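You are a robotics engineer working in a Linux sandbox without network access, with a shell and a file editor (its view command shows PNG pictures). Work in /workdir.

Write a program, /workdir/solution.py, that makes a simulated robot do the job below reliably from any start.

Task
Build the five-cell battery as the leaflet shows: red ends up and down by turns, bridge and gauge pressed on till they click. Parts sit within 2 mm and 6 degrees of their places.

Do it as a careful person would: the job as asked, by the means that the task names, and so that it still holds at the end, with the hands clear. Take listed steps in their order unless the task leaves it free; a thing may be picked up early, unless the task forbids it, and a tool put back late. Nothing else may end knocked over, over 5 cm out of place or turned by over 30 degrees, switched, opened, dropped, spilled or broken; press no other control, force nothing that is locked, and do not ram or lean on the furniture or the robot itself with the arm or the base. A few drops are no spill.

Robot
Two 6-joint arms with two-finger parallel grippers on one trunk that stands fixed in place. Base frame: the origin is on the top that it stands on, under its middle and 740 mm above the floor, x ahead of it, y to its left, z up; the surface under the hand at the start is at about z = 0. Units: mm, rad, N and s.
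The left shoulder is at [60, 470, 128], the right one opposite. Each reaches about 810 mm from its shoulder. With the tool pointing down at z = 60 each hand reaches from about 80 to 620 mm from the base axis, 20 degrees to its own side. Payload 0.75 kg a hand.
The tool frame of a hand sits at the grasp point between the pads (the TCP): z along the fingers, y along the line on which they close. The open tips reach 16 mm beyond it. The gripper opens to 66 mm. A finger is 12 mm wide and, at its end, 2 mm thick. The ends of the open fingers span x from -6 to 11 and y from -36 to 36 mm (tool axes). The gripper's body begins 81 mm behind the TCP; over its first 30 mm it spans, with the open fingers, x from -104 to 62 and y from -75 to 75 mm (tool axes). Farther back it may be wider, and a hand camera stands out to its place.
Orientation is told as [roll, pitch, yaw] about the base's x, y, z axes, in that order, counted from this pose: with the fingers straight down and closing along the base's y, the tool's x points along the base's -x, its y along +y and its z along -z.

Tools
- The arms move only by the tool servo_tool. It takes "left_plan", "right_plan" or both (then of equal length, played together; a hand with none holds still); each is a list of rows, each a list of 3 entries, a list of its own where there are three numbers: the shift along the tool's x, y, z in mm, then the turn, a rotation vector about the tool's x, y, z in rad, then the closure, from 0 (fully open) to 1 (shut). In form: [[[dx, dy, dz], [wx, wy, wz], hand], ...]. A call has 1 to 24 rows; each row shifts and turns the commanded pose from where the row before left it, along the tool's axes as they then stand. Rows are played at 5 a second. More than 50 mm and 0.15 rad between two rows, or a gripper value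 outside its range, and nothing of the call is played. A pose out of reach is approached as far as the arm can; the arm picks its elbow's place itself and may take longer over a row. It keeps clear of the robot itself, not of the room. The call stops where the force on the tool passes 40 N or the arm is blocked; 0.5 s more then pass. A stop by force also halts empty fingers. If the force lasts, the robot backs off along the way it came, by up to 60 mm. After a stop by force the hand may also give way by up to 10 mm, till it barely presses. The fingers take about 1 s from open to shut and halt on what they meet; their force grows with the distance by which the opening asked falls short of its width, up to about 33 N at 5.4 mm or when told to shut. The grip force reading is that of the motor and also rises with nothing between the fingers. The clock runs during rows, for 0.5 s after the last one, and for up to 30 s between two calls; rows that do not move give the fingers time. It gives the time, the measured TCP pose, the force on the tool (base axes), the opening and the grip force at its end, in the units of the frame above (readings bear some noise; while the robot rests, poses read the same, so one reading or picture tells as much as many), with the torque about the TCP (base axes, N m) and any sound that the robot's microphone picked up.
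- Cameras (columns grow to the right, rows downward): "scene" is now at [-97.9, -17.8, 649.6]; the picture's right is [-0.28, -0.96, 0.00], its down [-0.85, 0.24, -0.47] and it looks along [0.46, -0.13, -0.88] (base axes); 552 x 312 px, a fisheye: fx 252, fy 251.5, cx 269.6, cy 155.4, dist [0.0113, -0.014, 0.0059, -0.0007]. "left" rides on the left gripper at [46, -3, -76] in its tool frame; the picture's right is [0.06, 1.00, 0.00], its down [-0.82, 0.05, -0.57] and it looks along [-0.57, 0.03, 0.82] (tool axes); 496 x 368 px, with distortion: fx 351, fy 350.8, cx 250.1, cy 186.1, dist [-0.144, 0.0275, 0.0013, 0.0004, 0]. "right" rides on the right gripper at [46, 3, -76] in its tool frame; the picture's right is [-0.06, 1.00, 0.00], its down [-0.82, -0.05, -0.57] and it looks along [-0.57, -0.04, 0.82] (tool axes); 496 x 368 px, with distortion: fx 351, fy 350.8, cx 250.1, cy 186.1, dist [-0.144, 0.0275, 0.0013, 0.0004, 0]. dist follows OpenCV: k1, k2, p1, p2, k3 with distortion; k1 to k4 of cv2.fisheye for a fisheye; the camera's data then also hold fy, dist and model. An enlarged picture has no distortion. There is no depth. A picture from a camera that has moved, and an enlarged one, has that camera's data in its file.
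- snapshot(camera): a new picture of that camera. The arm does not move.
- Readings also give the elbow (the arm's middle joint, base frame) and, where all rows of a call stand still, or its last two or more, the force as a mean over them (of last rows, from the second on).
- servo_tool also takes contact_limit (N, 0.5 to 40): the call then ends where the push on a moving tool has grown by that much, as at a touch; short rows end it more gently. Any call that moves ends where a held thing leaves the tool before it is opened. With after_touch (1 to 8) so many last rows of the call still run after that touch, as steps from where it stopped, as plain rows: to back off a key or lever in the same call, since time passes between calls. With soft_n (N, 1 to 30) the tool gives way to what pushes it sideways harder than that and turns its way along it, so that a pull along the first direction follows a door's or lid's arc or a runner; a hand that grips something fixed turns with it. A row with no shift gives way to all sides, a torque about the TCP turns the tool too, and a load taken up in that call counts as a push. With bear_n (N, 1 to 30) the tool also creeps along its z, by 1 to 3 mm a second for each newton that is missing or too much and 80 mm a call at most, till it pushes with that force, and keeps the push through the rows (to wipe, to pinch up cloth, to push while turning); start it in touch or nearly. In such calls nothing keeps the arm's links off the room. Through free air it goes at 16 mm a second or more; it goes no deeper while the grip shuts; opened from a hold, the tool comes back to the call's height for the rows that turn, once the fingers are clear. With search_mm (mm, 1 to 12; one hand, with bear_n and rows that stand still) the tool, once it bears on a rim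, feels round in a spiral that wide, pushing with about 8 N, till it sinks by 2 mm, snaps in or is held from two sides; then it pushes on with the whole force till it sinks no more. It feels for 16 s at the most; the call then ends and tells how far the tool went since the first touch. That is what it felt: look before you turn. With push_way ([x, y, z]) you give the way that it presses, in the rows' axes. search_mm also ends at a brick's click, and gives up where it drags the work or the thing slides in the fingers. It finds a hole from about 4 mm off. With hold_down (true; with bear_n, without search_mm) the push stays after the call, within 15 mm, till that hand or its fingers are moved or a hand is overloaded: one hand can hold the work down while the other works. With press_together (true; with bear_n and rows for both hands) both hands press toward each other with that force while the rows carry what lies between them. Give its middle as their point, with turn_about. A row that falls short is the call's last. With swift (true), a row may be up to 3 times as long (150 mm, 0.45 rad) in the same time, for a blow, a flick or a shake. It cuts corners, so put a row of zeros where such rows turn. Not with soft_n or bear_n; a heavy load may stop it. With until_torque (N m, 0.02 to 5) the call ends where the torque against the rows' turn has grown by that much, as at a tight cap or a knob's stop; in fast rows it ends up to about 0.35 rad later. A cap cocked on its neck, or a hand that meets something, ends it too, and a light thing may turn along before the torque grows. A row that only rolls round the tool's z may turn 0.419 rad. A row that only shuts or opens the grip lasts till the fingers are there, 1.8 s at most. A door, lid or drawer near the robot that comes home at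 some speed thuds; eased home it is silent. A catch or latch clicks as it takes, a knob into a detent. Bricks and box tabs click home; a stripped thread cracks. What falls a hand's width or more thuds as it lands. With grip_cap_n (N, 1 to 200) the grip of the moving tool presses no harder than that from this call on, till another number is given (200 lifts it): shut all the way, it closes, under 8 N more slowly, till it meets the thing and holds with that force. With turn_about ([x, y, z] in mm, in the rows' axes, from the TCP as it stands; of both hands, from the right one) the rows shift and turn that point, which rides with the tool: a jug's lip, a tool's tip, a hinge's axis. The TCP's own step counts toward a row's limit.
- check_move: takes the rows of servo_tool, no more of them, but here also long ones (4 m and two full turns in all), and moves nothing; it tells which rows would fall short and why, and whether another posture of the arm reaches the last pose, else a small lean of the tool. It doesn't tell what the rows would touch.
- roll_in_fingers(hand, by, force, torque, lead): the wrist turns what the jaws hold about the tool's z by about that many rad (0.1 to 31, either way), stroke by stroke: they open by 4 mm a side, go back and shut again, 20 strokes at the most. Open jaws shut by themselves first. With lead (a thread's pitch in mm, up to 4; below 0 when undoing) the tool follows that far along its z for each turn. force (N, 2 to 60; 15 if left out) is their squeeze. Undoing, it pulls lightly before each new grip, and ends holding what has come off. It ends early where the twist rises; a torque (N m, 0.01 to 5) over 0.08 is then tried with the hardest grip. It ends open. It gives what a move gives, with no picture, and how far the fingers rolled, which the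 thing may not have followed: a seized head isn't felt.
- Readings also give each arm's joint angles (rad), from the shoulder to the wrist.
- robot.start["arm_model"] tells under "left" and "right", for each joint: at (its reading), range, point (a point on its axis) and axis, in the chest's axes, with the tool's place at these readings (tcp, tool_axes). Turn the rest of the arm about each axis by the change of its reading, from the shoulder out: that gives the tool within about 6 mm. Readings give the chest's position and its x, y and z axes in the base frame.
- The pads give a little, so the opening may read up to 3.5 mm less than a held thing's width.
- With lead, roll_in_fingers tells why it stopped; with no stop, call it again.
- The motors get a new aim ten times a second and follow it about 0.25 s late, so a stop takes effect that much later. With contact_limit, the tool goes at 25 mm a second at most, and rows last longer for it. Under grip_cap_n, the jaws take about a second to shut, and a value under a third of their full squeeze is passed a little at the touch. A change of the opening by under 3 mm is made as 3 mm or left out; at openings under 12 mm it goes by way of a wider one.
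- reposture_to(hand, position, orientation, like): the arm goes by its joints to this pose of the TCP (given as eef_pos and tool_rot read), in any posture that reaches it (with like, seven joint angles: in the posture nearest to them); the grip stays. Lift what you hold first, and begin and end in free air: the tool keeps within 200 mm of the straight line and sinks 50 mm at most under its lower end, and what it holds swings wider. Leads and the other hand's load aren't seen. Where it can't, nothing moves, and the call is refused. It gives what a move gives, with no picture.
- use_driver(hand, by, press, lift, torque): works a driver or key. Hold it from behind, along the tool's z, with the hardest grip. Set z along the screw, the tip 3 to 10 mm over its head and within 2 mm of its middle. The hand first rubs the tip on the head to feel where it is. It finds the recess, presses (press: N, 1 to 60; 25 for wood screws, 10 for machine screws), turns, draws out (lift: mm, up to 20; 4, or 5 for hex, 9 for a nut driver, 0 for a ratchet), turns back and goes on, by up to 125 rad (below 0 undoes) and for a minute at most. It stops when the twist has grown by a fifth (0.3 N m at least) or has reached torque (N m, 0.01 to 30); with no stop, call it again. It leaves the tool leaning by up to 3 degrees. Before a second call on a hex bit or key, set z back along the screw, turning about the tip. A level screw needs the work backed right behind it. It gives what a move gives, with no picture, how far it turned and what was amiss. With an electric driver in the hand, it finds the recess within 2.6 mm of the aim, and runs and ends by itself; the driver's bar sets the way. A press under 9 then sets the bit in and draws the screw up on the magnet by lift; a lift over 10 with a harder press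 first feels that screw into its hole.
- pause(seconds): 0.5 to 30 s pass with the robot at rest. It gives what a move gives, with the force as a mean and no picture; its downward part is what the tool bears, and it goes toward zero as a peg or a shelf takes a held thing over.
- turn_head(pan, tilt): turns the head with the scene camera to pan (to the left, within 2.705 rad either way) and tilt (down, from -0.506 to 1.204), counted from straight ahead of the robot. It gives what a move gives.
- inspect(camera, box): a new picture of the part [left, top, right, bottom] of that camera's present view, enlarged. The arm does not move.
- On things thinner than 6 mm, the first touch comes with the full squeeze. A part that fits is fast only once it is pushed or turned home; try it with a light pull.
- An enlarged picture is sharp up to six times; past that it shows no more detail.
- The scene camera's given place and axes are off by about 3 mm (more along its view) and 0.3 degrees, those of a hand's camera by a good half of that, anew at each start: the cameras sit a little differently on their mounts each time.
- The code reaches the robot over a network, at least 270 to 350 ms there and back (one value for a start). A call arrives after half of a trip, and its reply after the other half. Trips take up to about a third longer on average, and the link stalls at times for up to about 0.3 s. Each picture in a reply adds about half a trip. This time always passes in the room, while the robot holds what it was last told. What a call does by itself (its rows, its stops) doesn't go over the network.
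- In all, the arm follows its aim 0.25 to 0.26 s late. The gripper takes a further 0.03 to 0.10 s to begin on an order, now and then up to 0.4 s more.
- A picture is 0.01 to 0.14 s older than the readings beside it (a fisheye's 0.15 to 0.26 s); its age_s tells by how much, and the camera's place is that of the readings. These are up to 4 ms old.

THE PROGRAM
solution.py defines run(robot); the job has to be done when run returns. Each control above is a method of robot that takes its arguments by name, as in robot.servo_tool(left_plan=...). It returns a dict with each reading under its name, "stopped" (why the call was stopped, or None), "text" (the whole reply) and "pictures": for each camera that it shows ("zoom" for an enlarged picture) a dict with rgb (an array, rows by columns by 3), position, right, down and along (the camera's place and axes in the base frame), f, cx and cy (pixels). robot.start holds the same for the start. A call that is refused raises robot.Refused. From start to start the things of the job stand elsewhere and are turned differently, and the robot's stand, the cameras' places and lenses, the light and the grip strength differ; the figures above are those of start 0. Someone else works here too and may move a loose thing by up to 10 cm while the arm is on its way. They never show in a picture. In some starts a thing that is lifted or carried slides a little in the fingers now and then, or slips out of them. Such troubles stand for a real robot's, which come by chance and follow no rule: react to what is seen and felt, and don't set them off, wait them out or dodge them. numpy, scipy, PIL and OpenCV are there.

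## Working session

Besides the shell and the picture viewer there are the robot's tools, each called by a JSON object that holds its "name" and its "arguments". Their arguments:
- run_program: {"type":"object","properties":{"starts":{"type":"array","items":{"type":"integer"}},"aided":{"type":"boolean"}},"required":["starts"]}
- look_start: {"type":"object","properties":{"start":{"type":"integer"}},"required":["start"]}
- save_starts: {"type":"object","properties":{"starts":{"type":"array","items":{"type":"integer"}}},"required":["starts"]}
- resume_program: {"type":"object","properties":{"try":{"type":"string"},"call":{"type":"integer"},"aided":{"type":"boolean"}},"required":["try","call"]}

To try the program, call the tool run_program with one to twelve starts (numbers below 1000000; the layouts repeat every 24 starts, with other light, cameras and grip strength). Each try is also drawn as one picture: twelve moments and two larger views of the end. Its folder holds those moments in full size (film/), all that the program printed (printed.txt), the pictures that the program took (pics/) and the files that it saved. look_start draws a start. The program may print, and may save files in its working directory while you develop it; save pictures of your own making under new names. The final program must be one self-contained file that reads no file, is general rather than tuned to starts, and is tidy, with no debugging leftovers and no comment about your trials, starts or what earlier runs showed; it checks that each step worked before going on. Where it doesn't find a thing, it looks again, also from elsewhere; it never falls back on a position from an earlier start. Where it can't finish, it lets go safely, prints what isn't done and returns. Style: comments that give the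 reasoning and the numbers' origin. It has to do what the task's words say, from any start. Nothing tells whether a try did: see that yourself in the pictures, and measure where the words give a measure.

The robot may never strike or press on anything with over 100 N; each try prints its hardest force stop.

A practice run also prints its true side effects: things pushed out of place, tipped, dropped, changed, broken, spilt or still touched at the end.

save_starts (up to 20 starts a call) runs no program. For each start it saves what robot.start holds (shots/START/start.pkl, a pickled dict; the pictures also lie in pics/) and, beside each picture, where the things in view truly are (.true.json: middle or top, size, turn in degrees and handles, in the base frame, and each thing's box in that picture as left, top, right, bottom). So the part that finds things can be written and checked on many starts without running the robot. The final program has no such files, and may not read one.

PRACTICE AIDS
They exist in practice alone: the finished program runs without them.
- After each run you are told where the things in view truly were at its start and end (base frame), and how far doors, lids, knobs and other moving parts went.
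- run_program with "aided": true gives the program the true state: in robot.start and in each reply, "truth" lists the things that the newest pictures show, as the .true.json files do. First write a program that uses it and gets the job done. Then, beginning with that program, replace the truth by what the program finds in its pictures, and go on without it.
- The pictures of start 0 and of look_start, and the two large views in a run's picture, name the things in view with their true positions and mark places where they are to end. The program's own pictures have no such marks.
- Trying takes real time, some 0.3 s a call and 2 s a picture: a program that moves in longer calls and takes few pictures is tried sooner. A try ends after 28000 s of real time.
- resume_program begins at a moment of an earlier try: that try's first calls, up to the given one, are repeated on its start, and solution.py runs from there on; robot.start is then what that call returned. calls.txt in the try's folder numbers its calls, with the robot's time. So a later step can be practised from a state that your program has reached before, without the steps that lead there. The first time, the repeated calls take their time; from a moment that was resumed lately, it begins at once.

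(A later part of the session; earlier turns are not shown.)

```bash
cd /workdir; mkdir -p tmp; python3 -c "
from PIL import Image
import numpy as np
for k in range(2):
    ims=[Image.open(f'shots/{i}/pics/000_scene.png') for i in range(12*k,12*k+12)]
    W,H=ims[0].size
    m=Image.new('RGB',(W*3,H*4))
    for i,im in enumerate(ims): m.paste(im,((i%3)*W,(i//3)*H))
    m.save(f'tmp/m{k}.png')
"
python3 - <<'E'
import json
for s in range(24):
    d=json.load(open(f'/workdir/shots/{s}/pics/000_scene.true.json'))
    print('start',s)
    for t in d['things']:
        if 'size' in t and any(w in t['name'] for w in ['cell','card','bridge','gauge','board','leaflet']): print('   ',t['name'][:22].ljust(22),t['centre'],t['size'],t['yaw'],t['tilt'])
    print('    others',[(t['name'],t['centre']) for t in d['things'] if not any(w in t['name'] for w in ['cell','card','bridge','gauge','board','leaflet'])])
E
```

```text
start 0
    cell holder            [273.0, -145.0, 39.0] [164.0, 60.0, 78.0] -166.0 0
    green protection card  [220.0, -411.0, 25.0] [56.0, 6.0, 38.0] -75.0 2
    purple lithium cell    [262.0, 10.0, 39.0] [18.0, 18.0, 65.0] -90.0 0
    purple lithium cell    [262.0, 60.0, 39.0] [18.0, 18.0, 65.0] -90.0 180
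    purple lithium cell    [318.0, -15.0, 39.0] [18.0, 18.0, 65.0] -90.0 0
    purple lithium cell    [318.0, 35.0, 39.0] [18.0, 18.0, 65.0] -90.0 180
    purple lithium cell    [157.0, -45.0, 9.0] [18.0, 18.0, 65.0] -171.0 90
    orange cell spacer     [290.0, -433.0, 11.0] [160.0, 28.0, 9.0] -75.0 0
    orange contact bridge  [361.0, -400.0, 18.0] [164.0, 32.0, 23.0] 88.0 0
    charge gauge module    [212.0, -490.0, 13.0] [34.0, 18.0, 18.0] -4.0 13
    pack parts board       [295.0, -432.0, 10.0] [190.0, 170.0, 20.0] -75.0 0
    battery leaflet        [542.0, -226.0, 133.0] [420.0, 193.0, 265.0] -89.0 0
    others [('blue workshop t-shirt', [328.0, 307.0, 44.0]), ('lamp test box', [485.0, 735.0, 48.0]), ('yellow test lead', [305.0, 739.0, 3.0]), ('blue test lead', [230.0, 739.0, 3.0])]
start 1
    cell holder            [312.0, -155.0, 39.0] [164.0, 60.0, 78.0] -4.0 0
    green protection card  [224.0, -364.0, 25.0] [56.0, 6.0, 38.0] -80.0 2
    purple lithium cell    [135.0, 74.0, 9.0] [18.0, 18.0, 65.0] -22.0 90
    purple lithium cell    [276.0, 66.0, 39.0] [18.0, 18.0, 65.0] -98.0 180
    purple lithium cell    [321.0, -16.0, 39.0] [18.0, 18.0, 65.0] -98.0 0
    purple lithium cell    [328.0, 34.0, 39.0] [18.0, 18.0, 65.0] -98.0 180
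    purple lithium cell    [232.0, -107.0, 9.0] [18.0, 18.0, 65.0] 110.0 90
    orange cell spacer     [292.0, -392.0, 11.0] [160.0, 28.0, 9.0] -80.0 0
    orange contact bridge  [354.0, -380.0, 18.0] [164.0, 32.0, 23.0] -80.0 0
    charge gauge module    [210.0, -424.0, 13.0] [34.0, 18.0, 18.0] -5.0 16
    pack parts board       [297.0, -391.0, 10.0] [190.0, 170.0, 20.0] -80.0 0
    battery leaflet        [549.0, -256.0, 133.0] [420.0, 193.0, 265.0] -93.0 0
    others [('blue workshop t-shirt', [328.0, 308.0, 44.0]), ('lamp test box', [485.0, 735.0, 48.0]), ('yellow test lead', [305.0, 739.0, 3.0]), ('blue test lead', [230.0, 739.0, 3.0])]
start 2
    cell holder            [317.0, -192.0, 39.0] [164.0, 60.0, 78.0] 171.0 0
    green protection card  [233.0, -365.0, 25.0] [56.0, 6.0, 38.0] -90.0 2
    purple lithium cell    [139.0, 2.0, 9.0] [18.0, 18.0, 65.0] 5.0 90
    purple lithium cell    [266.0, 65.0, 39.0] [18.0, 18.0, 65.0] -94.0 180
    purple lithium cell    [320.0, -51.0, 15.0] [18.0, 18.0, 65.0] 59.0 90
    purple lithium cell    [321.0, 37.0, 39.0] [18.0, 18.0, 65.0] -94.0 180
    purple lithium cell    [263.0, -60.0, 15.0] [18.0, 18.0, 65.0] 87.0 90
    orange cell spacer     [295.0, -405.0, 11.0] [160.0, 28.0, 9.0] -90.0 0
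    orange contact bridge  [389.0, -360.0, 17.0] [164.0, 32.0, 23.0] -78.0 10
    charge gauge module    [194.0, -497.0, 9.0] [34.0, 18.0, 18.0] -100.0 90
    pack parts board       [300.0, -405.0, 10.0] [190.0, 170.0, 20.0] -90.0 0
    others [('blue workshop t-shirt', [328.0, 308.0, 44.0]), ('lamp test box', [485.0, 735.0, 48.0]), ('yellow test lead', [305.0, 739.0, 3.0]), ('blue test lead', [230.0, 739.0, 3.0])]
start 3
    cell holder            [330.0, -205.0, 39.0] [164.0, 60.0, 78.0] -116.0 0
    green protection card  [233.0, -365.0, 25.0] [56.0, 6.0, 38.0] -90.0 2
    purple lithium cell    [231.0, 5.0, 15.0] [18.0, 18.0, 65.0] 16.0 90
    purple lithium cell    [264.0, 58.0, 39.0] [18.0, 18.0, 65.0] -88.0 180
    purple lithium cell    [287.0, -65.0, 15.0] [18.0, 18.0, 65.0] 118.0 90
    purple lithium cell    [321.0, 34.0, 39.0] [18.0, 18.0, 65.0] -88.0 180
    purple lithium cell    [234.0, -65.0, 15.0] [18.0, 18.0, 65.0] 165.0 90
    orange cell spacer     [295.0, -405.0, 11.0] [160.0, 28.0, 9.0] -90.0 0
    orange contact bridge  [358.0, -405.0, 18.0] [164.0, 32.0, 23.0] -90.0 0
    charge gauge module    [221.0, -499.0, 15.0] [34.0, 18.0, 18.0] 41.0 0
    cell rack board        [294.0, 9.0, 11.0] [160.0, 130.0, 22.0] -88.0 0
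    pack parts board       [300.0, -405.0, 10.0] [190.0, 170.0, 20.0] -90.0 0
    battery leaflet        [512.0, -137.0, 133.0] [420.0, 193.0, 265.0] -89.0 0
    others [('blue workshop t-shirt', [328.0, 307.0, 44.0])]
start 4
    cell holder            [341.0, -180.0, 39.0] [164.0, 60.0, 78.0] 104.0 0
    green protection card  [233.0, -365.0, 25.0] [56.0, 6.0, 38.0] -90.0 2
    purple lithium cell    [142.0, 32.0, 9.0] [18.0, 18.0, 65.0] -33.0 90
    purple lithium cell    [266.0, 59.0, 39.0] [18.0, 18.0, 65.0] -85.0 180
    purple lithium cell    [329.0, -11.0, 39.0] [18.0, 18.0, 65.0] -85.0 0
    purple lithium cell    [324.0, 39.0, 39.0] [18.0, 18.0, 65.0] -85.0 180
    purple lithium cell    [244.0, -71.0, 15.0] [18.0, 18.0, 65.0] 3.0 90
    orange cell spacer     [295.0, -405.0, 11.0] [160.0, 28.0, 9.0] -90.0 0
    orange contact bridge  [356.0, -426.0, 18.0] [164.0, 32.0, 23.0] 98.0 0
    charge gauge module    [210.0, -489.0, 14.0] [34.0, 18.0, 18.0] -173.0 18
    pack parts board       [300.0, -405.0, 10.0] [190.0, 170.0, 20.0] -90.0 0
    battery leaflet        [546.0, -118.0, 133.0] [420.0, 193.0, 265.0] -82.0 0
    others [('blue workshop t-shirt', [328.0, 308.0, 44.0]), ('lamp test box', [485.0, 735.0, 48.0])]
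start 5
    cell holder            [335.0, -146.0, 39.0] [164.0, 60.0, 78.0] -8.0 0
    green protection card  [233.0, -365.0, 25.0] [56.0, 6.0, 38.0] -90.0 2
    purple lithium cell    [231.0, 6.0, 15.0] [18.0, 18.0, 65.0] 170.0 90
    purple lithium cell    [262.0, 60.0, 39.0] [18.0, 18.0, 65.0] -90.0 180
    purple lithium cell    [336.0, -55.0, 15.0] [18.0, 18.0, 65.0] 163.0 90
    purple lithium cell    [318.0, 35.0, 39.0] [18.0, 18.0, 65.0] -90.0 180
    purple lithium cell    [262.0, -40.0, 39.0] [18.0, 18.0, 65.0] -90.0 0
    orange cell spacer     [295.0, -405.0, 11.0] [160.0, 28.0, 9.0] -90.0 0
    orange contact bridge  [358.0, -405.0, 18.0] [164.0, 32.0, 23.0] -90.0 0
    charge gauge module    [195.0, -458.0, 9.0] [34.0, 18.0, 18.0] -97.0 90
    cell rack board        [290.0, 10.0, 11.0] [160.0, 130.0, 22.0] -90.0 0
    battery leaflet        [546.0, -289.0, 133.0] [420.0, 193.0, 265.0] -91.0 0
    pack parts board       [300.0, -405.0, 10.0] [190.0, 170.0, 20.0] -90.0 0
    others [('blue workshop t-shirt', [328.0, 308.0, 44.0])]
start 6
    cell holder            [260.0, -249.0, 39.0] [164.0, 60.0, 78.0] 176.0 0
    green protection card  [224.0, -375.0, 25.0] [56.0, 6.0, 38.0] -89.0 2
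    purple lithium cell    [233.0, 15.0, 15.0] [18.0, 18.0, 65.0] 158.0 90
    purple lithium cell    [262.0, 60.0, 39.0] [18.0, 18.0, 65.0] -90.0 180
    purple lithium cell    [322.0, -50.0, 15.0] [18.0, 18.0, 65.0] -105.0 90
    purple lithium cell    [318.0, 35.0, 39.0] [18.0, 18.0, 65.0] -90.0 180
    purple lithium cell    [246.0, -123.0, 9.0] [18.0, 18.0, 65.0] 91.0 90
    orange cell spacer     [287.0, -414.0, 11.0] [160.0, 28.0, 9.0] -89.0 0
    orange contact bridge  [371.0, -449.0, 18.0] [164.0, 32.0, 23.0] 64.0 0
    charge gauge module    [223.0, -435.0, 15.0] [34.0, 18.0, 18.0] 82.0 0
    pack parts board       [292.0, -414.0, 10.0] [190.0, 170.0, 20.0] -89.0 0
    battery leaflet        [553.0, -245.0, 133.0] [420.0, 193.0, 265.0] -87.0 0
    others [('blue workshop t-shirt', [328.0, 308.0, 44.0]), ('lamp test box', [485.0, 735.0, 48.0]), ('yellow test lead', [305.0, 739.0, 3.0]), ('blue test lead', [230.0, 739.0, 3.0])]
start 7
    cell holder            [272.0, -172.0, 39.0] [164.0, 60.0, 78.0] -145.0 0
    green protection card  [234.0, -366.0, 25.0] [56.0, 6.0, 38.0] -92.0 2
    purple lithium cell    [258.0, 10.0, 39.0] [18.0, 18.0, 65.0] -90.0 0
    purple lithium cell    [258.0, 60.0, 39.0] [18.0, 18.0, 65.0] -90.0 180
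    purple lithium cell    [314.0, -15.0, 39.0] [18.0, 18.0, 65.0] -90.0 0
    purple lithium cell    [314.0, 35.0, 39.0] [18.0, 18.0, 65.0] -90.0 180
    purple lithium cell    [258.0, -40.0, 39.0] [18.0, 18.0, 65.0] -90.0 0
    orange cell spacer     [295.0, -407.0, 11.0] [160.0, 28.0, 9.0] -92.0 0
    orange contact bridge  [358.0, -409.0, 18.0] [164.0, 32.0, 23.0] -92.0 0
    charge gauge module    [204.0, -507.0, 12.0] [34.0, 18.0, 18.0] 101.0 25
    cell rack board        [286.0, 10.0, 11.0] [160.0, 130.0, 22.0] -90.0 0
    battery leaflet        [544.0, -115.0, 133.0] [420.0, 193.0, 265.0] -100.0 0
    pack parts board       [300.0, -408.0, 10.0] [190.0, 170.0, 20.0] -92.0 0
    others [('blue workshop t-shirt', [328.0, 307.0, 44.0])]
start 8
    cell holder            [306.0, -229.0, 39.0] [164.0, 60.0, 78.0] -178.0 0
    green protection card  [218.0, -429.0, 25.0] [56.0, 6.0, 38.0] -90.0 2
    purple lithium cell    [261.0, -37.0, 39.0] [18.0, 18.0, 65.0] -94.0 0
    purple lithium cell    [264.0, 13.0, 39.0] [18.0, 18.0, 65.0] -94.0 180
    purple lithium cell    [315.0, -66.0, 39.0] [18.0, 18.0, 65.0] -94.0 0
    purple lithium cell    [318.0, -16.0, 39.0] [18.0, 18.0, 65.0] -94.0 180
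    purple lithium cell    [286.0, -113.0, 15.0] [18.0, 18.0, 65.0] 174.0 90
    orange cell spacer     [280.0, -468.0, 11.0] [160.0, 28.0, 9.0] -90.0 0
    orange contact bridge  [337.0, -413.0, 18.0] [164.0, 32.0, 23.0] 89.0 0
    charge gauge module    [221.0, -519.0, 15.0] [34.0, 18.0, 18.0] -90.0 0
    pack parts board       [285.0, -468.0, 10.0] [190.0, 170.0, 20.0] -90.0 0
    others [('blue workshop t-shirt', [328.0, 258.0, 44.0]), ('lamp test box', [485.0, 685.0, 48.0]), ('yellow test lead', [305.0, 689.0, 3.0]), ('blue test lead', [230.0, 689.0, 3.0]), ('yellow banana plug', [325.0, 790.0, 6.0])]
start 9
    cell holder            [282.0, -190.0, 39.0] [164.0, 60.0, 78.0] -91.0 0
    green protection card  [223.0, -351.0, 25.0] [56.0, 6.0, 38.0] -88.0 2
    purple lithium cell    [258.0, 10.0, 39.0] [18.0, 18.0, 65.0] -92.0 0
    purple lithium cell    [259.0, 60.0, 39.0] [18.0, 18.0, 65.0] -92.0 180
    purple lithium cell    [313.0, -17.0, 39.0] [18.0, 18.0, 65.0] -92.0 0
    purple lithium cell    [315.0, 33.0, 39.0] [18.0, 18.0, 65.0] -92.0 180
    purple lithium cell    [256.0, -40.0, 39.0] [18.0, 18.0, 65.0] -92.0 0
    orange cell spacer     [287.0, -389.0, 11.0] [160.0, 28.0, 9.0] -88.0 0
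    orange contact bridge  [350.0, -386.0, 18.0] [164.0, 32.0, 23.0] -88.0 0
    charge gauge module    [225.0, -508.0, 9.0] [34.0, 18.0, 18.0] -167.0 90
    pack parts board       [292.0, -388.0, 10.0] [190.0, 170.0, 20.0] -88.0 0
    battery leaflet        [545.0, -284.0, 133.0] [420.0, 193.0, 265.0] -101.0 0
    others [('blue workshop t-shirt', [328.0, 307.0, 44.0]), ('lamp test box', [485.0, 735.0, 48.0]), ('yellow test lead', [305.0, 739.0, 3.0]), ('blue test lead', [230.0, 739.0, 3.0])]
start 10
    cell holder            [282.0, -215.0, 39.0] [164.0, 60.0, 78.0] 165.0 0
    green protection card  [228.0, -362.0, 25.0] [56.0, 6.0, 38.0] -94.0 2
    purple lithium cell    [173.0, 51.0, 9.0] [18.0, 18.0, 65.0] -41.0 90
    purple lithium cell    [262.0, 60.0, 39.0] [18.0, 18.0, 65.0] -90.0 180
    purple lithium cell    [325.0, -44.0, 15.0] [18.0, 18.0, 65.0] 96.0 90
    purple lithium cell    [318.0, 35.0, 39.0] [18.0, 18.0, 65.0] -90.0 180
    purple lithium cell    [259.0, -105.0, 9.0] [18.0, 18.0, 65.0] -93.0 90
    orange cell spacer     [286.0, -407.0, 11.0] [160.0, 28.0, 9.0] -94.0 0
    orange contact bridge  [368.0, -476.0, 18.0] [164.0, 32.0, 23.0] -71.0 0
    charge gauge module    [224.0, -452.0, 15.0] [34.0, 18.0, 18.0] -94.0 0
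    pack parts board       [291.0, -407.0, 10.0] [190.0, 170.0, 20.0] -94.0 0
    battery leaflet        [502.0, -153.0, 133.0] [420.0, 193.0, 265.0] -90.0 0
    others [('blue workshop t-shirt', [328.0, 308.0, 44.0]), ('lamp test box', [485.0, 735.0, 48.0]), ('yellow test lead', [305.0, 739.0, 3.0]), ('blue test lead', [230.0, 739.0, 3.0])]
start 11
    cell holder            [276.0, -176.0, 39.0] [164.0, 60.0, 78.0] 8.0 0
    green protection card  [233.0, -365.0, 25.0] [56.0, 6.0, 38.0] -90.0 2
    purple lithium cell    [232.0, 18.0, 15.0] [18.0, 18.0, 65.0] -12.0 90
    purple lithium cell    [262.0, 60.0, 39.0] [18.0, 18.0, 65.0] -90.0 180
    purple lithium cell    [317.0, -88.0, 13.0] [18.0, 18.0, 65.0] 24.0 97
    purple lithium cell    [318.0, 35.0, 39.0] [18.0, 18.0, 65.0] -90.0 180
    purple lithium cell    [294.0, -134.0, 9.0] [18.0, 18.0, 65.0] -82.0 90
    orange cell spacer     [295.0, -405.0, 11.0] [160.0, 28.0, 9.0] -90.0 0
    orange contact bridge  [397.0, -406.0, 16.0] [164.0, 32.0, 23.0] -96.0 10
    charge gauge module    [205.0, -503.0, 11.0] [34.0, 18.0, 18.0] -57.0 23
    battery leaflet        [552.0, -226.0, 133.0] [420.0, 193.0, 265.0] -91.0 0
    pack parts board       [300.0, -405.0, 10.0] [190.0, 170.0, 20.0] -90.0 0
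    others [('blue workshop t-shirt', [328.0, 307.0, 44.0]), ('lamp test box', [485.0, 735.0, 48.0]), ('yellow test lead', [305.0, 739.0, 3.0]), ('blue test lead', [230.0, 739.0, 3.0])]
start 12
    cell holder            [281.0, -184.0, 39.0] [164.0, 60.0, 78.0] 172.0 0
    green protection card  [233.0, -365.0, 25.0] [56.0, 6.0, 38.0] -90.0 2
    purple lithium cell    [192.0, 5.0, 9.0] [18.0, 18.0, 65.0] -51.0 90
    purple lithium cell    [262.0, 60.0, 39.0] [18.0, 18.0, 65.0] -90.0 180
    purple lithium cell    [291.0, -67.0, 15.0] [18.0, 18.0, 65.0] 88.0 90
    purple lithium cell    [318.0, 35.0, 39.0] [18.0, 18.0, 65.0] -90.0 180
    purple lithium cell    [229.0, -63.0, 15.0] [18.0, 18.0, 65.0] 27.0 90
    orange cell spacer     [295.0, -405.0, 11.0] [160.0, 28.0, 9.0] -90.0 0
    orange contact bridge  [393.0, -329.0, 16.0] [164.0, 32.0, 23.0] -100.0 10
    charge gauge module    [213.0, -521.0, 9.0] [34.0, 18.0, 18.0] -35.0 90
    pack parts board       [300.0, -405.0, 10.0] [190.0, 170.0, 20.0] -90.0 0
    battery leaflet        [553.0, -211.0, 133.0] [420.0, 193.0, 265.0] -88.0 0
    others [('blue workshop t-shirt', [328.0, 307.0, 44.0]), ('lamp test box', [485.0, 735.0, 48.0]), ('yellow test lead', [305.0, 739.0, 3.0]), ('blue test lead', [230.0, 739.0, 3.0])]
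start 13
    cell holder            [292.0, -199.0, 39.0] [164.0, 60.0, 78.0] -6.0 0
    green protection card  [222.0, -360.0, 25.0] [56.0, 6.0, 38.0] -88.0 2
    purple lithium cell    [229.0, -6.0, 15.0] [18.0, 18.0, 65.0] 5.0 90
    purple lithium cell    [261.0, 49.0, 39.0] [18.0, 18.0, 65.0] -87.0 180
    purple lithium cell    [320.0, -23.0, 39.0] [18.0, 18.0, 65.0] -87.0 0
    purple lithium cell    [318.0, 27.0, 39.0] [18.0, 18.0, 65.0] -87.0 180
    purple lithium cell    [244.0, -75.0, 15.0] [18.0, 18.0, 65.0] -146.0 90
    orange cell spacer     [285.0, -399.0, 11.0] [160.0, 28.0, 9.0] -88.0 0
    orange contact bridge  [348.0, -397.0, 18.0] [164.0, 32.0, 23.0] -88.0 0
    charge gauge module    [227.0, -470.0, 15.0] [34.0, 18.0, 18.0] -114.0 0
    cell rack board        [291.0, 0.0, 11.0] [160.0, 130.0, 22.0] -87.0 0
    pack parts board       [290.0, -399.0, 10.0] [190.0, 170.0, 20.0] -88.0 0
    battery leaflet        [546.0, -163.0, 133.0] [420.0, 193.0, 265.0] -83.0 0
    others [('blue workshop t-shirt', [328.0, 307.0, 44.0])]
start 14
    cell holder            [281.0, -182.0, 39.0] [164.0, 60.0, 78.0] 66.0 0
    green protection card  [221.0, -351.0, 25.0] [56.0, 6.0, 38.0] -86.0 2
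    purple lithium cell    [295.0, -32.0, 15.0] [18.0, 18.0, 65.0] 7.0 90
    purple lithium cell    [262.0, 60.0, 39.0] [18.0, 18.0, 65.0] -90.0 180
    purple lithium cell    [347.0, -100.0, 9.0] [18.0, 18.0, 65.0] 88.0 90
    purple lithium cell    [318.0, 35.0, 39.0] [18.0, 18.0, 65.0] -90.0 180
    purple lithium cell    [229.0, -50.0, 15.0] [18.0, 18.0, 65.0] 2.0 90
    orange cell spacer     [286.0, -387.0, 11.0] [160.0, 28.0, 9.0] -86.0 0
    orange contact bridge  [349.0, -382.0, 18.0] [164.0, 32.0, 23.0] -86.0 0
    charge gauge module    [233.0, -474.0, 15.0] [34.0, 18.0, 18.0] -29.0 0
    pack parts board       [291.0, -386.0, 10.0] [190.0, 170.0, 20.0] -86.0 0
    battery leaflet        [546.0, -91.0, 133.0] [420.0, 193.0, 265.0] -104.0 0
    others [('blue workshop t-shirt', [328.0, 307.0, 44.0]), ('lamp test box', [485.0, 735.0, 48.0]), ('yellow test lead', [305.0, 739.0, 3.0]), ('blue test lead', [230.0, 739.0, 3.0])]
start 15
    cell holder            [305.0, -185.0, 39.0] [164.0, 60.0, 78.0] -46.0 0
    green protection card  [228.0, -357.0, 25.0] [56.0, 6.0, 38.0] -87.0 2
    purple lithium cell    [262.0, 10.0, 39.0] [18.0, 18.0, 65.0] -90.0 0
    purple lithium cell    [262.0, 60.0, 39.0] [18.0, 18.0, 65.0] -90.0 180
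    purple lithium cell    [314.0, -105.0, 9.0] [18.0, 18.0, 65.0] 132.0 90
    purple lithium cell    [318.0, 35.0, 39.0] [18.0, 18.0, 65.0] -90.0 180
    purple lithium cell    [153.0, -4.0, 9.0] [18.0, 18.0, 65.0] 153.0 90
    orange cell spacer     [291.0, -394.0, 11.0] [160.0, 28.0, 9.0] -87.0 0
    orange contact bridge  [354.0, -391.0, 18.0] [164.0, 32.0, 23.0] -87.0 0
    charge gauge module    [229.0, -411.0, 15.0] [34.0, 18.0, 18.0] -1.0 0
    pack parts board       [296.0, -393.0, 10.0] [190.0, 170.0, 20.0] -87.0 0
    battery leaflet        [543.0, -265.0, 133.0] [420.0, 193.0, 265.0] -102.0 0
    others [('blue workshop t-shirt', [328.0, 307.0, 44.0]), ('lamp test box', [485.0, 735.0, 48.0]), ('yellow test lead', [305.0, 739.0, 3.0]), ('blue test lead', [230.0, 739.0, 3.0])]
start 16
    cell holder            [321.0, -201.0, 39.0] [164.0, 60.0, 78.0] 148.0 0
    green protection card  [224.0, -365.0, 25.0] [56.0, 6.0, 38.0] -86.0 2
    purple lithium cell    [231.0, 0.0, 15.0] [18.0, 18.0, 65.0] -2.0 90
    purple lithium cell    [262.0, 60.0, 39.0] [18.0, 18.0, 65.0] -90.0 180
    purple lithium cell    [327.0, -46.0, 15.0] [18.0, 18.0, 65.0] 84.0 90
    purple lithium cell    [318.0, 35.0, 39.0] [18.0, 18.0, 65.0] -90.0 180
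    purple lithium cell    [262.0, -40.0, 39.0] [18.0, 18.0, 65.0] -90.0 0
    orange cell spacer     [288.0, -400.0, 11.0] [160.0, 28.0, 9.0] -86.0 0
    orange contact bridge  [351.0, -396.0, 18.0] [164.0, 32.0, 23.0] -86.0 0
    charge gauge module    [212.0, -443.0, 15.0] [34.0, 18.0, 18.0] -121.0 0
    pack parts board       [293.0, -400.0, 10.0] [190.0, 170.0, 20.0] -86.0 0
    battery leaflet        [538.0, -225.0, 133.0] [420.0, 193.0, 265.0] -92.0 0
    others [('blue workshop t-shirt', [328.0, 308.0, 44.0]), ('lamp test box', [485.0, 735.0, 48.0]), ('yellow test lead', [305.0, 739.0, 3.0]), ('blue test lead', [230.0, 739.0, 3.0])]
start 17
    cell holder            [292.0, -214.0, 39.0] [164.0, 60.0, 78.0] -20.0 0
    green protection card  [220.0, -366.0, 25.0] [56.0, 6.0, 38.0] -84.0 2
    purple lithium cell    [136.0, 25.0, 9.0] [18.0, 18.0, 65.0] -8.0 90
    purple lithium cell    [262.0, 60.0, 39.0] [18.0, 18.0, 65.0] -90.0 180
    purple lithium cell    [307.0, -52.0, 15.0] [18.0, 18.0, 65.0] 41.0 90
    purple lithium cell    [318.0, 35.0, 39.0] [18.0, 18.0, 65.0] -90.0 180
    purple lithium cell    [262.0, -40.0, 39.0] [18.0, 18.0, 65.0] -90.0 0
    orange cell spacer     [286.0, -399.0, 11.0] [160.0, 28.0, 9.0] -84.0 0
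    orange contact bridge  [368.0, -421.0, 18.0] [164.0, 32.0, 23.0] -81.0 0
    charge gauge module    [220.0, -520.0, 9.0] [34.0, 18.0, 18.0] 173.0 90
    pack parts board       [291.0, -399.0, 10.0] [190.0, 170.0, 20.0] -84.0 0
    battery leaflet        [542.0, -198.0, 133.0] [420.0, 193.0, 265.0] -99.0 0
    others [('blue workshop t-shirt', [328.0, 308.0, 44.0]), ('lamp test box', [485.0, 735.0, 48.0]), ('yellow test lead', [305.0, 739.0, 3.0]), ('blue test lead', [230.0, 739.0, 3.0])]
start 18
    cell holder            [271.0, -164.0, 39.0] [164.0, 60.0, 78.0] -11.0 0
    green protection card  [233.0, -365.0, 25.0] [56.0, 6.0, 38.0] -90.0 2
    purple lithium cell    [265.0, 4.0, 39.0] [18.0, 18.0, 65.0] -91.0 0
    purple lithium cell    [267.0, 54.0, 39.0] [18.0, 18.0, 65.0] -91.0 180
    purple lithium cell    [339.0, -57.0, 15.0] [18.0, 18.0, 65.0] 73.0 90
    purple lithium cell    [322.0, 28.0, 39.0] [18.0, 18.0, 65.0] -91.0 180
    purple lithium cell    [289.0, -62.0, 15.0] [18.0, 18.0, 65.0] 178.0 90
    orange cell spacer     [295.0, -405.0, 11.0] [160.0, 28.0, 9.0] -90.0 0
    orange contact bridge  [358.0, -405.0, 18.0] [164.0, 32.0, 23.0] -90.0 0
    charge gauge module    [243.0, -509.0, 13.0] [34.0, 18.0, 18.0] 139.0 15
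    pack parts board       [300.0, -405.0, 10.0] [190.0, 170.0, 20.0] -90.0 0
    battery leaflet        [530.0, -284.0, 133.0] [420.0, 193.0, 265.0] -90.0 0
    others [('blue workshop t-shirt', [328.0, 308.0, 44.0]), ('lamp test box', [485.0, 735.0, 48.0]), ('yellow test lead', [305.0, 739.0, 3.0]), ('blue test lead', [230.0, 739.0, 3.0])]
start 19
    cell holder            [323.0, -177.0, 39.0] [164.0, 60.0, 78.0] 21.0 0
    green protection card  [223.0, -366.0, 25.0] [56.0, 6.0, 38.0] -91.0 2
    purple lithium cell    [262.0, 10.0, 39.0] [18.0, 18.0, 65.0] -90.0 0
    purple lithium cell    [262.0, 60.0, 39.0] [18.0, 18.0, 65.0] -90.0 180
    purple lithium cell    [353.0, -43.0, 15.0] [18.0, 18.0, 65.0] 107.0 90
    purple lithium cell    [318.0, 35.0, 39.0] [18.0, 18.0, 65.0] -90.0 180
    purple lithium cell    [260.0, -150.0, 9.0] [18.0, 18.0, 65.0] -78.0 90
    orange cell spacer     [284.0, -407.0, 11.0] [160.0, 28.0, 9.0] -91.0 0
    orange contact bridge  [364.0, -391.0, 18.0] [164.0, 32.0, 23.0] -67.0 0
    charge gauge module    [234.0, -491.0, 15.0] [34.0, 18.0, 18.0] 26.0 0
    cell rack board        [290.0, 10.0, 11.0] [160.0, 130.0, 22.0] -90.0 0
    pack parts board       [289.0, -407.0, 10.0] [190.0, 170.0, 20.0] -91.0 0
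    battery leaflet        [540.0, -215.0, 133.0] [420.0, 193.0, 265.0] -88.0 0
    others [('blue workshop t-shirt', [328.0, 307.0, 44.0])]
start 20
    cell holder            [296.0, -195.0, 39.0] [164.0, 60.0, 78.0] 7.0 0
    green protection card  [233.0, -365.0, 25.0] [56.0, 6.0, 38.0] -90.0 2
    purple lithium cell    [165.0, 64.0, 9.0] [18.0, 18.0, 65.0] 157.0 90
    purple lithium cell    [279.0, 61.0, 39.0] [18.0, 18.0, 65.0] -100.0 180
    purple lithium cell    [320.0, -23.0, 39.0] [18.0, 18.0, 65.0] -100.0 0
    purple lithium cell    [329.0, 27.0, 39.0] [18.0, 18.0, 65.0] -100.0 180
    purple lithium cell    [261.0, -37.0, 39.0] [18.0, 18.0, 65.0] -100.0 0
    orange cell spacer     [295.0, -405.0, 11.0] [160.0, 28.0, 9.0] -90.0 0
    orange contact bridge  [358.0, -405.0, 18.0] [164.0, 32.0, 23.0] -90.0 0
    charge gauge module    [252.0, -504.0, 14.0] [34.0, 18.0, 18.0] -53.0 18
    cell rack board        [297.0, 7.0, 11.0] [160.0, 130.0, 22.0] -100.0 0
    battery leaflet        [516.0, -204.0, 133.0] [420.0, 193.0, 265.0] -89.0 0
    pack parts board       [300.0, -405.0, 10.0] [190.0, 170.0, 20.0] -90.0 0
    others [('blue workshop t-shirt', [328.0, 308.0, 44.0])]
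start 21
    cell holder            [320.0, -189.0, 39.0] [164.0, 60.0, 78.0] -97.0 0
    green protection card  [220.0, -356.0, 25.0] [56.0, 6.0, 38.0] -88.0 2
    purple lithium cell    [272.0, 0.0, 39.0] [18.0, 18.0, 65.0] -92.0 0
    purple lithium cell    [274.0, 50.0, 39.0] [18.0, 18.0, 65.0] -92.0 180
    purple lithium cell    [327.0, -27.0, 39.0] [18.0, 18.0, 65.0] -92.0 0
    purple lithium cell    [329.0, 23.0, 39.0] [18.0, 18.0, 65.0] -92.0 180
    purple lithium cell    [294.0, -75.0, 15.0] [18.0, 18.0, 65.0] 106.0 90
    orange cell spacer     [284.0, -394.0, 11.0] [160.0, 28.0, 9.0] -88.0 0
    orange contact bridge  [346.0, -391.0, 18.0] [164.0, 32.0, 23.0] -88.0 0
    charge gauge module    [221.0, -465.0, 15.0] [34.0, 18.0, 18.0] 154.0 0
    cell rack board        [300.0, -1.0, 11.0] [160.0, 130.0, 22.0] -92.0 0
    pack parts board       [289.0, -393.0, 10.0] [190.0, 170.0, 20.0] -88.0 0
    battery leaflet        [544.0, -208.0, 133.0] [420.0, 193.0, 265.0] -79.0 0
    others [('blue workshop t-shirt', [328.0, 308.0, 44.0])]
start 22
    cell holder            [267.0, -221.0, 39.0] [164.0, 60.0, 78.0] -175.0 0
    green protection card  [218.0, -418.0, 25.0] [56.0, 6.0, 38.0] -62.0 2
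    purple lithium cell    [294.0, -12.0, 39.0] [18.0, 18.0, 65.0] 67.0 0
    purple lithium cell    [262.0, 60.0, 39.0] [18.0, 18.0, 65.0] -90.0 180
    purple lithium cell    [301.0, -89.0, 13.0] [18.0, 18.0, 65.0] -168.0 83
    purple lithium cell    [318.0, 35.0, 39.0] [18.0, 18.0, 65.0] -90.0 180
    purple lithium cell    [262.0, -40.0, 39.0] [18.0, 18.0, 65.0] -90.0 0
    orange cell spacer     [291.0, -425.0, 11.0] [160.0, 28.0, 9.0] -62.0 0
    orange contact bridge  [347.0, -396.0, 18.0] [164.0, 32.0, 23.0] -62.0 0
    charge gauge module    [241.0, -499.0, 15.0] [34.0, 18.0, 18.0] 84.0 0
    pack parts board       [296.0, -423.0, 10.0] [190.0, 170.0, 20.0] -62.0 0
    battery leaflet        [535.0, -272.0, 133.0] [420.0, 193.0, 265.0] -89.0 0
    others [('blue workshop t-shirt', [328.0, 308.0, 44.0]), ('lamp test box', [485.0, 735.0, 48.0]), ('yellow test lead', [305.0, 739.0, 3.0]), ('blue test lead', [230.0, 739.0, 3.0])]
start 23
    cell holder            [303.0, -166.0, 39.0] [164.0, 60.0, 78.0] -12.0 0
    green protection card  [226.0, -348.0, 25.0] [56.0, 6.0, 38.0] -97.0 2
    purple lithium cell    [149.0, 40.0, 9.0] [18.0, 18.0, 65.0] 171.0 90
    purple lithium cell    [262.0, 60.0, 39.0] [18.0, 18.0, 65.0] -90.0 180
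    purple lithium cell    [318.0, -15.0, 39.0] [18.0, 18.0, 65.0] -90.0 0
    purple lithium cell    [318.0, 35.0, 39.0] [18.0, 18.0, 65.0] -90.0 180
    purple lithium cell    [262.0, -40.0, 39.0] [18.0, 18.0, 65.0] -90.0 0
    orange cell spacer     [283.0, -396.0, 11.0] [160.0, 28.0, 9.0] -97.0 0
    orange contact bridge  [371.0, -468.0, 16.0] [164.0, 32.0, 23.0] -101.0 13
    charge gauge module    [214.0, -481.0, 15.0] [34.0, 18.0, 18.0] -113.0 0
    cell rack board        [290.0, 10.0, 11.0] [160.0, 130.0, 22.0] -90.0 0
    pack parts board       [288.0, -397.0, 10.0] [190.0, 170.0, 20.0] -97.0 0
    battery leaflet        [544.0, -219.0, 133.0] [420.0, 193.0, 265.0] -92.0 0
    others [('blue workshop t-shirt', [328.0, 307.0, 44.0])]
```

View /workdir/tmp/m0.png

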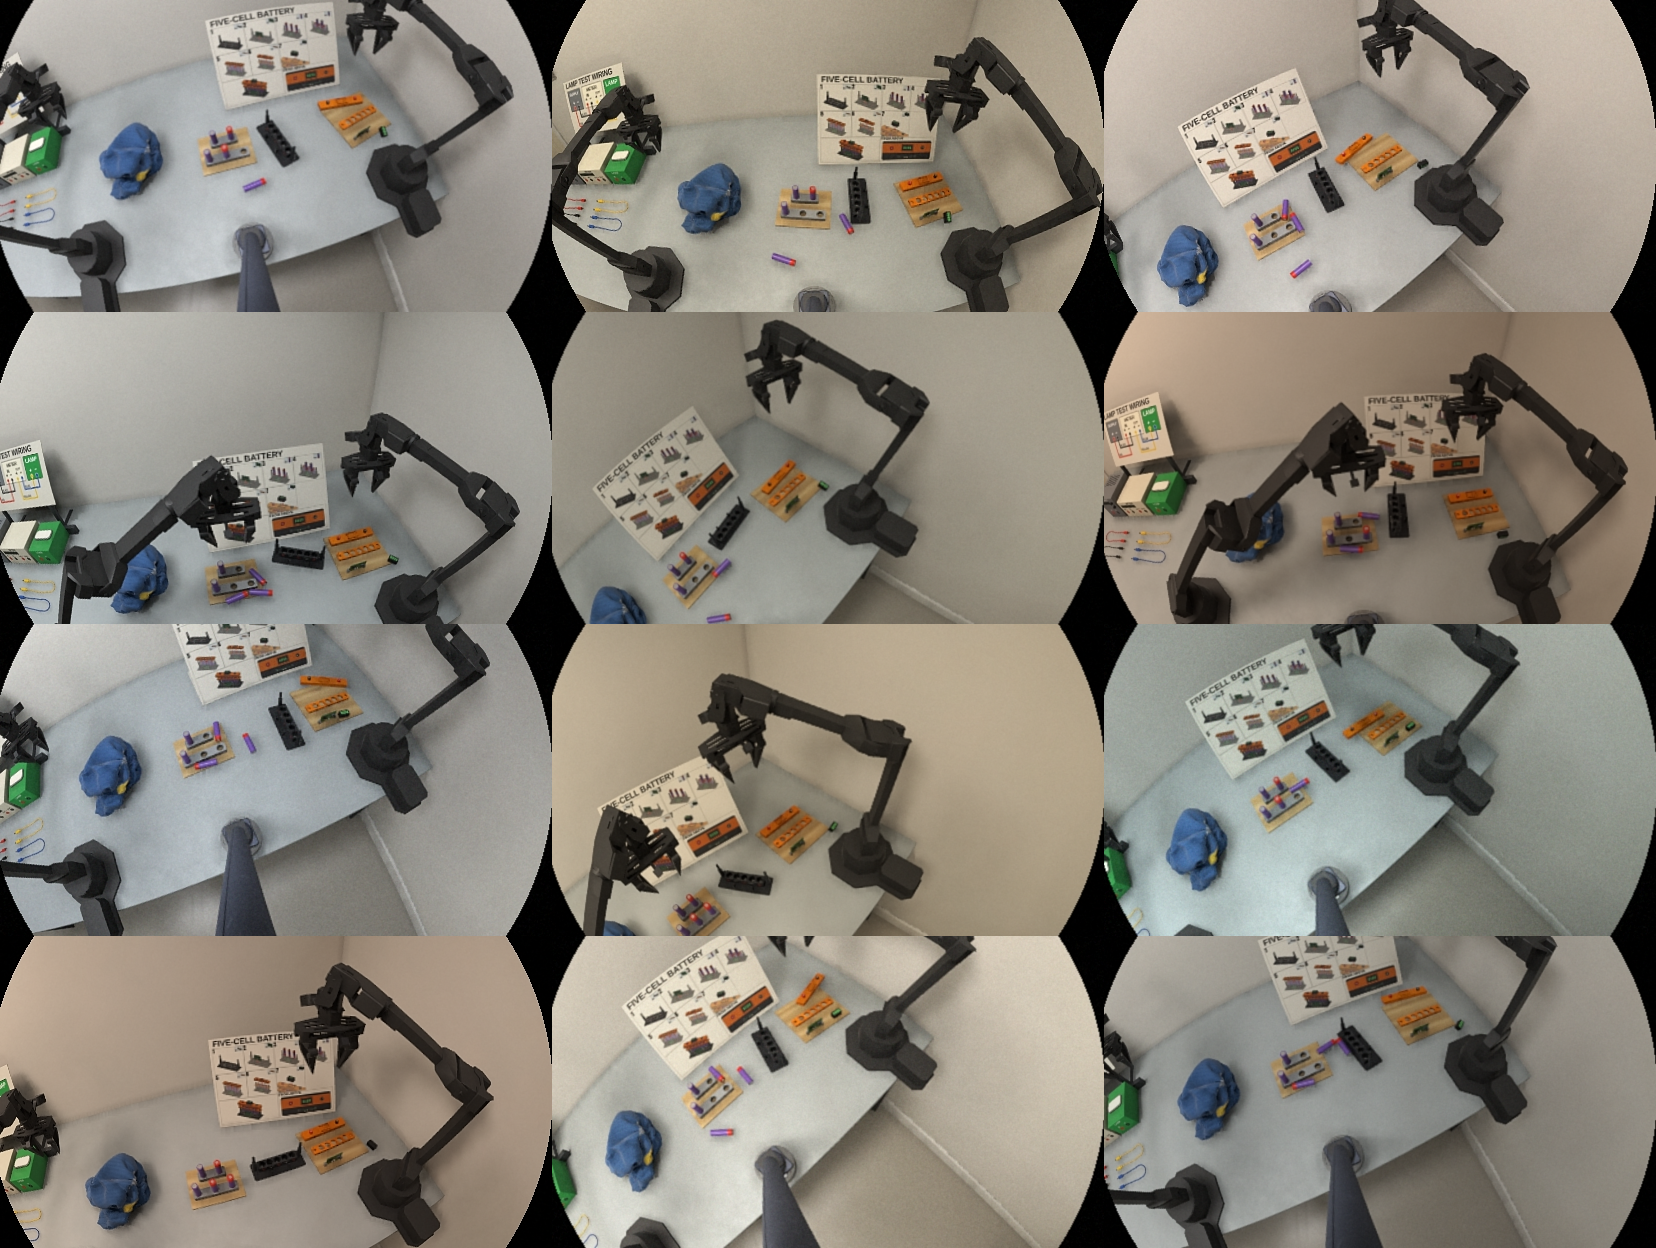

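View /workdir/tmp/m1.png

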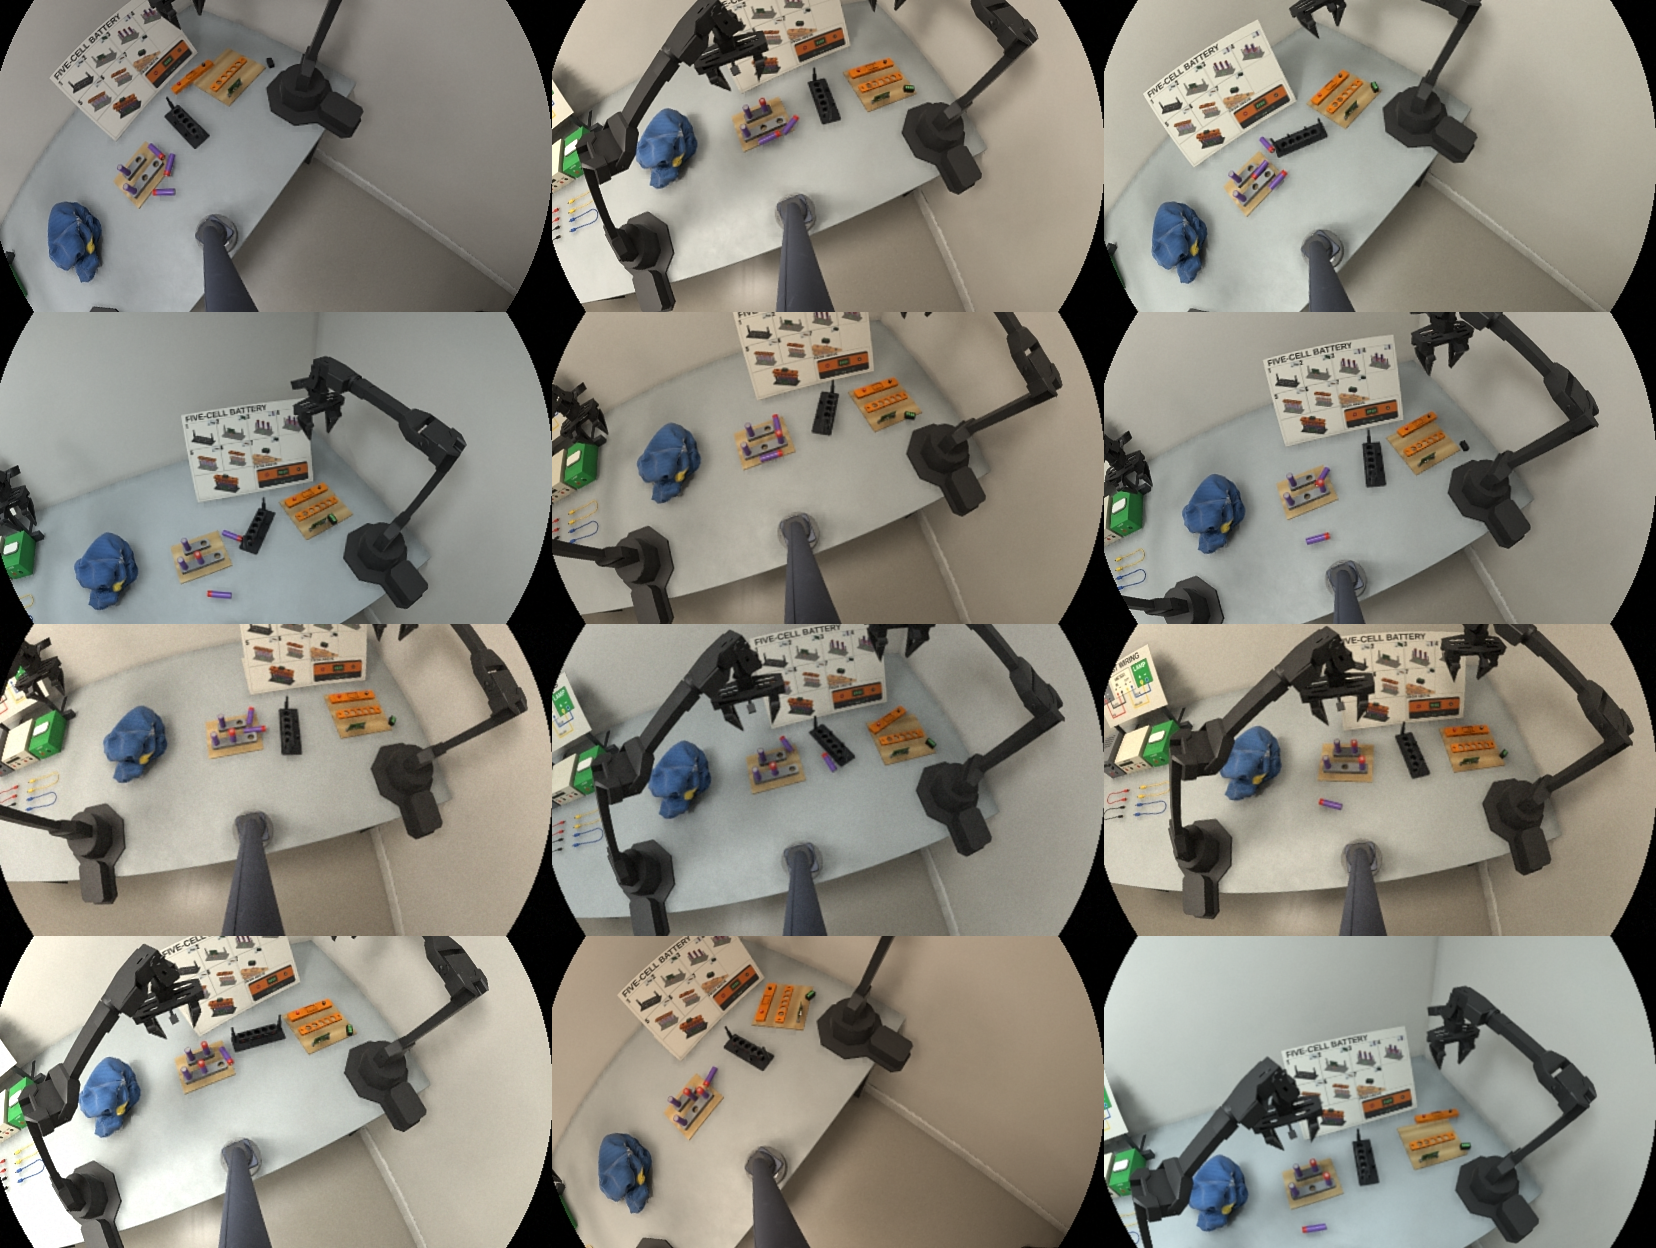

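```bash
cd /workdir; cat > solution.py <<'E'
import numpy as np, pickle
from PIL import Image
def run(robot):
    print(robot.start['text'])
    r=robot.turn_head(pan=-0.3,tilt=0.75)
    print(r['text'], r.keys(), r['pictures'].keys())
    r=robot.snapshot(camera='scene')
    p=r['pictures']['scene']
    import cv2
    def proj(P):
        d=np.array(P,float)-p['position']
        x,y,z=d@p['right'],d@p['down'],d@p['along']
        rr=np.hypot(x,y); th=np.arctan2(rr,z); k=p['dist']
        td=th*(1+k[0]*th**2+k[1]*th**4+k[2]*th**6+k[3]*th**8)
        return p['cx']+p['f']*td*x/rr, p['cy']+p['fy']*td*y/rr
    def z(P,w,h):
        u,v=proj(P)
        r=robot.inspect(camera='scene',box=[int(u-w/2),int(v-h/2),int(u+w/2),int(v+h/2)])
        q=r['pictures']['zoom']
        print(r['text'],{a:(b if a!='rgb' else b.shape) for a,b in q.items()})
    z([542,-226,133],170,120)
    for dy in (130,0,-130):
        z([575,-226+dy,190],64,48)
        z([510,-226+dy,70],64,48)
    z([273,-145,39],80,60)
    z([295,-432,10],92,70)
    z([290,10,30],92,70)
E
```

```text
(no output)
```

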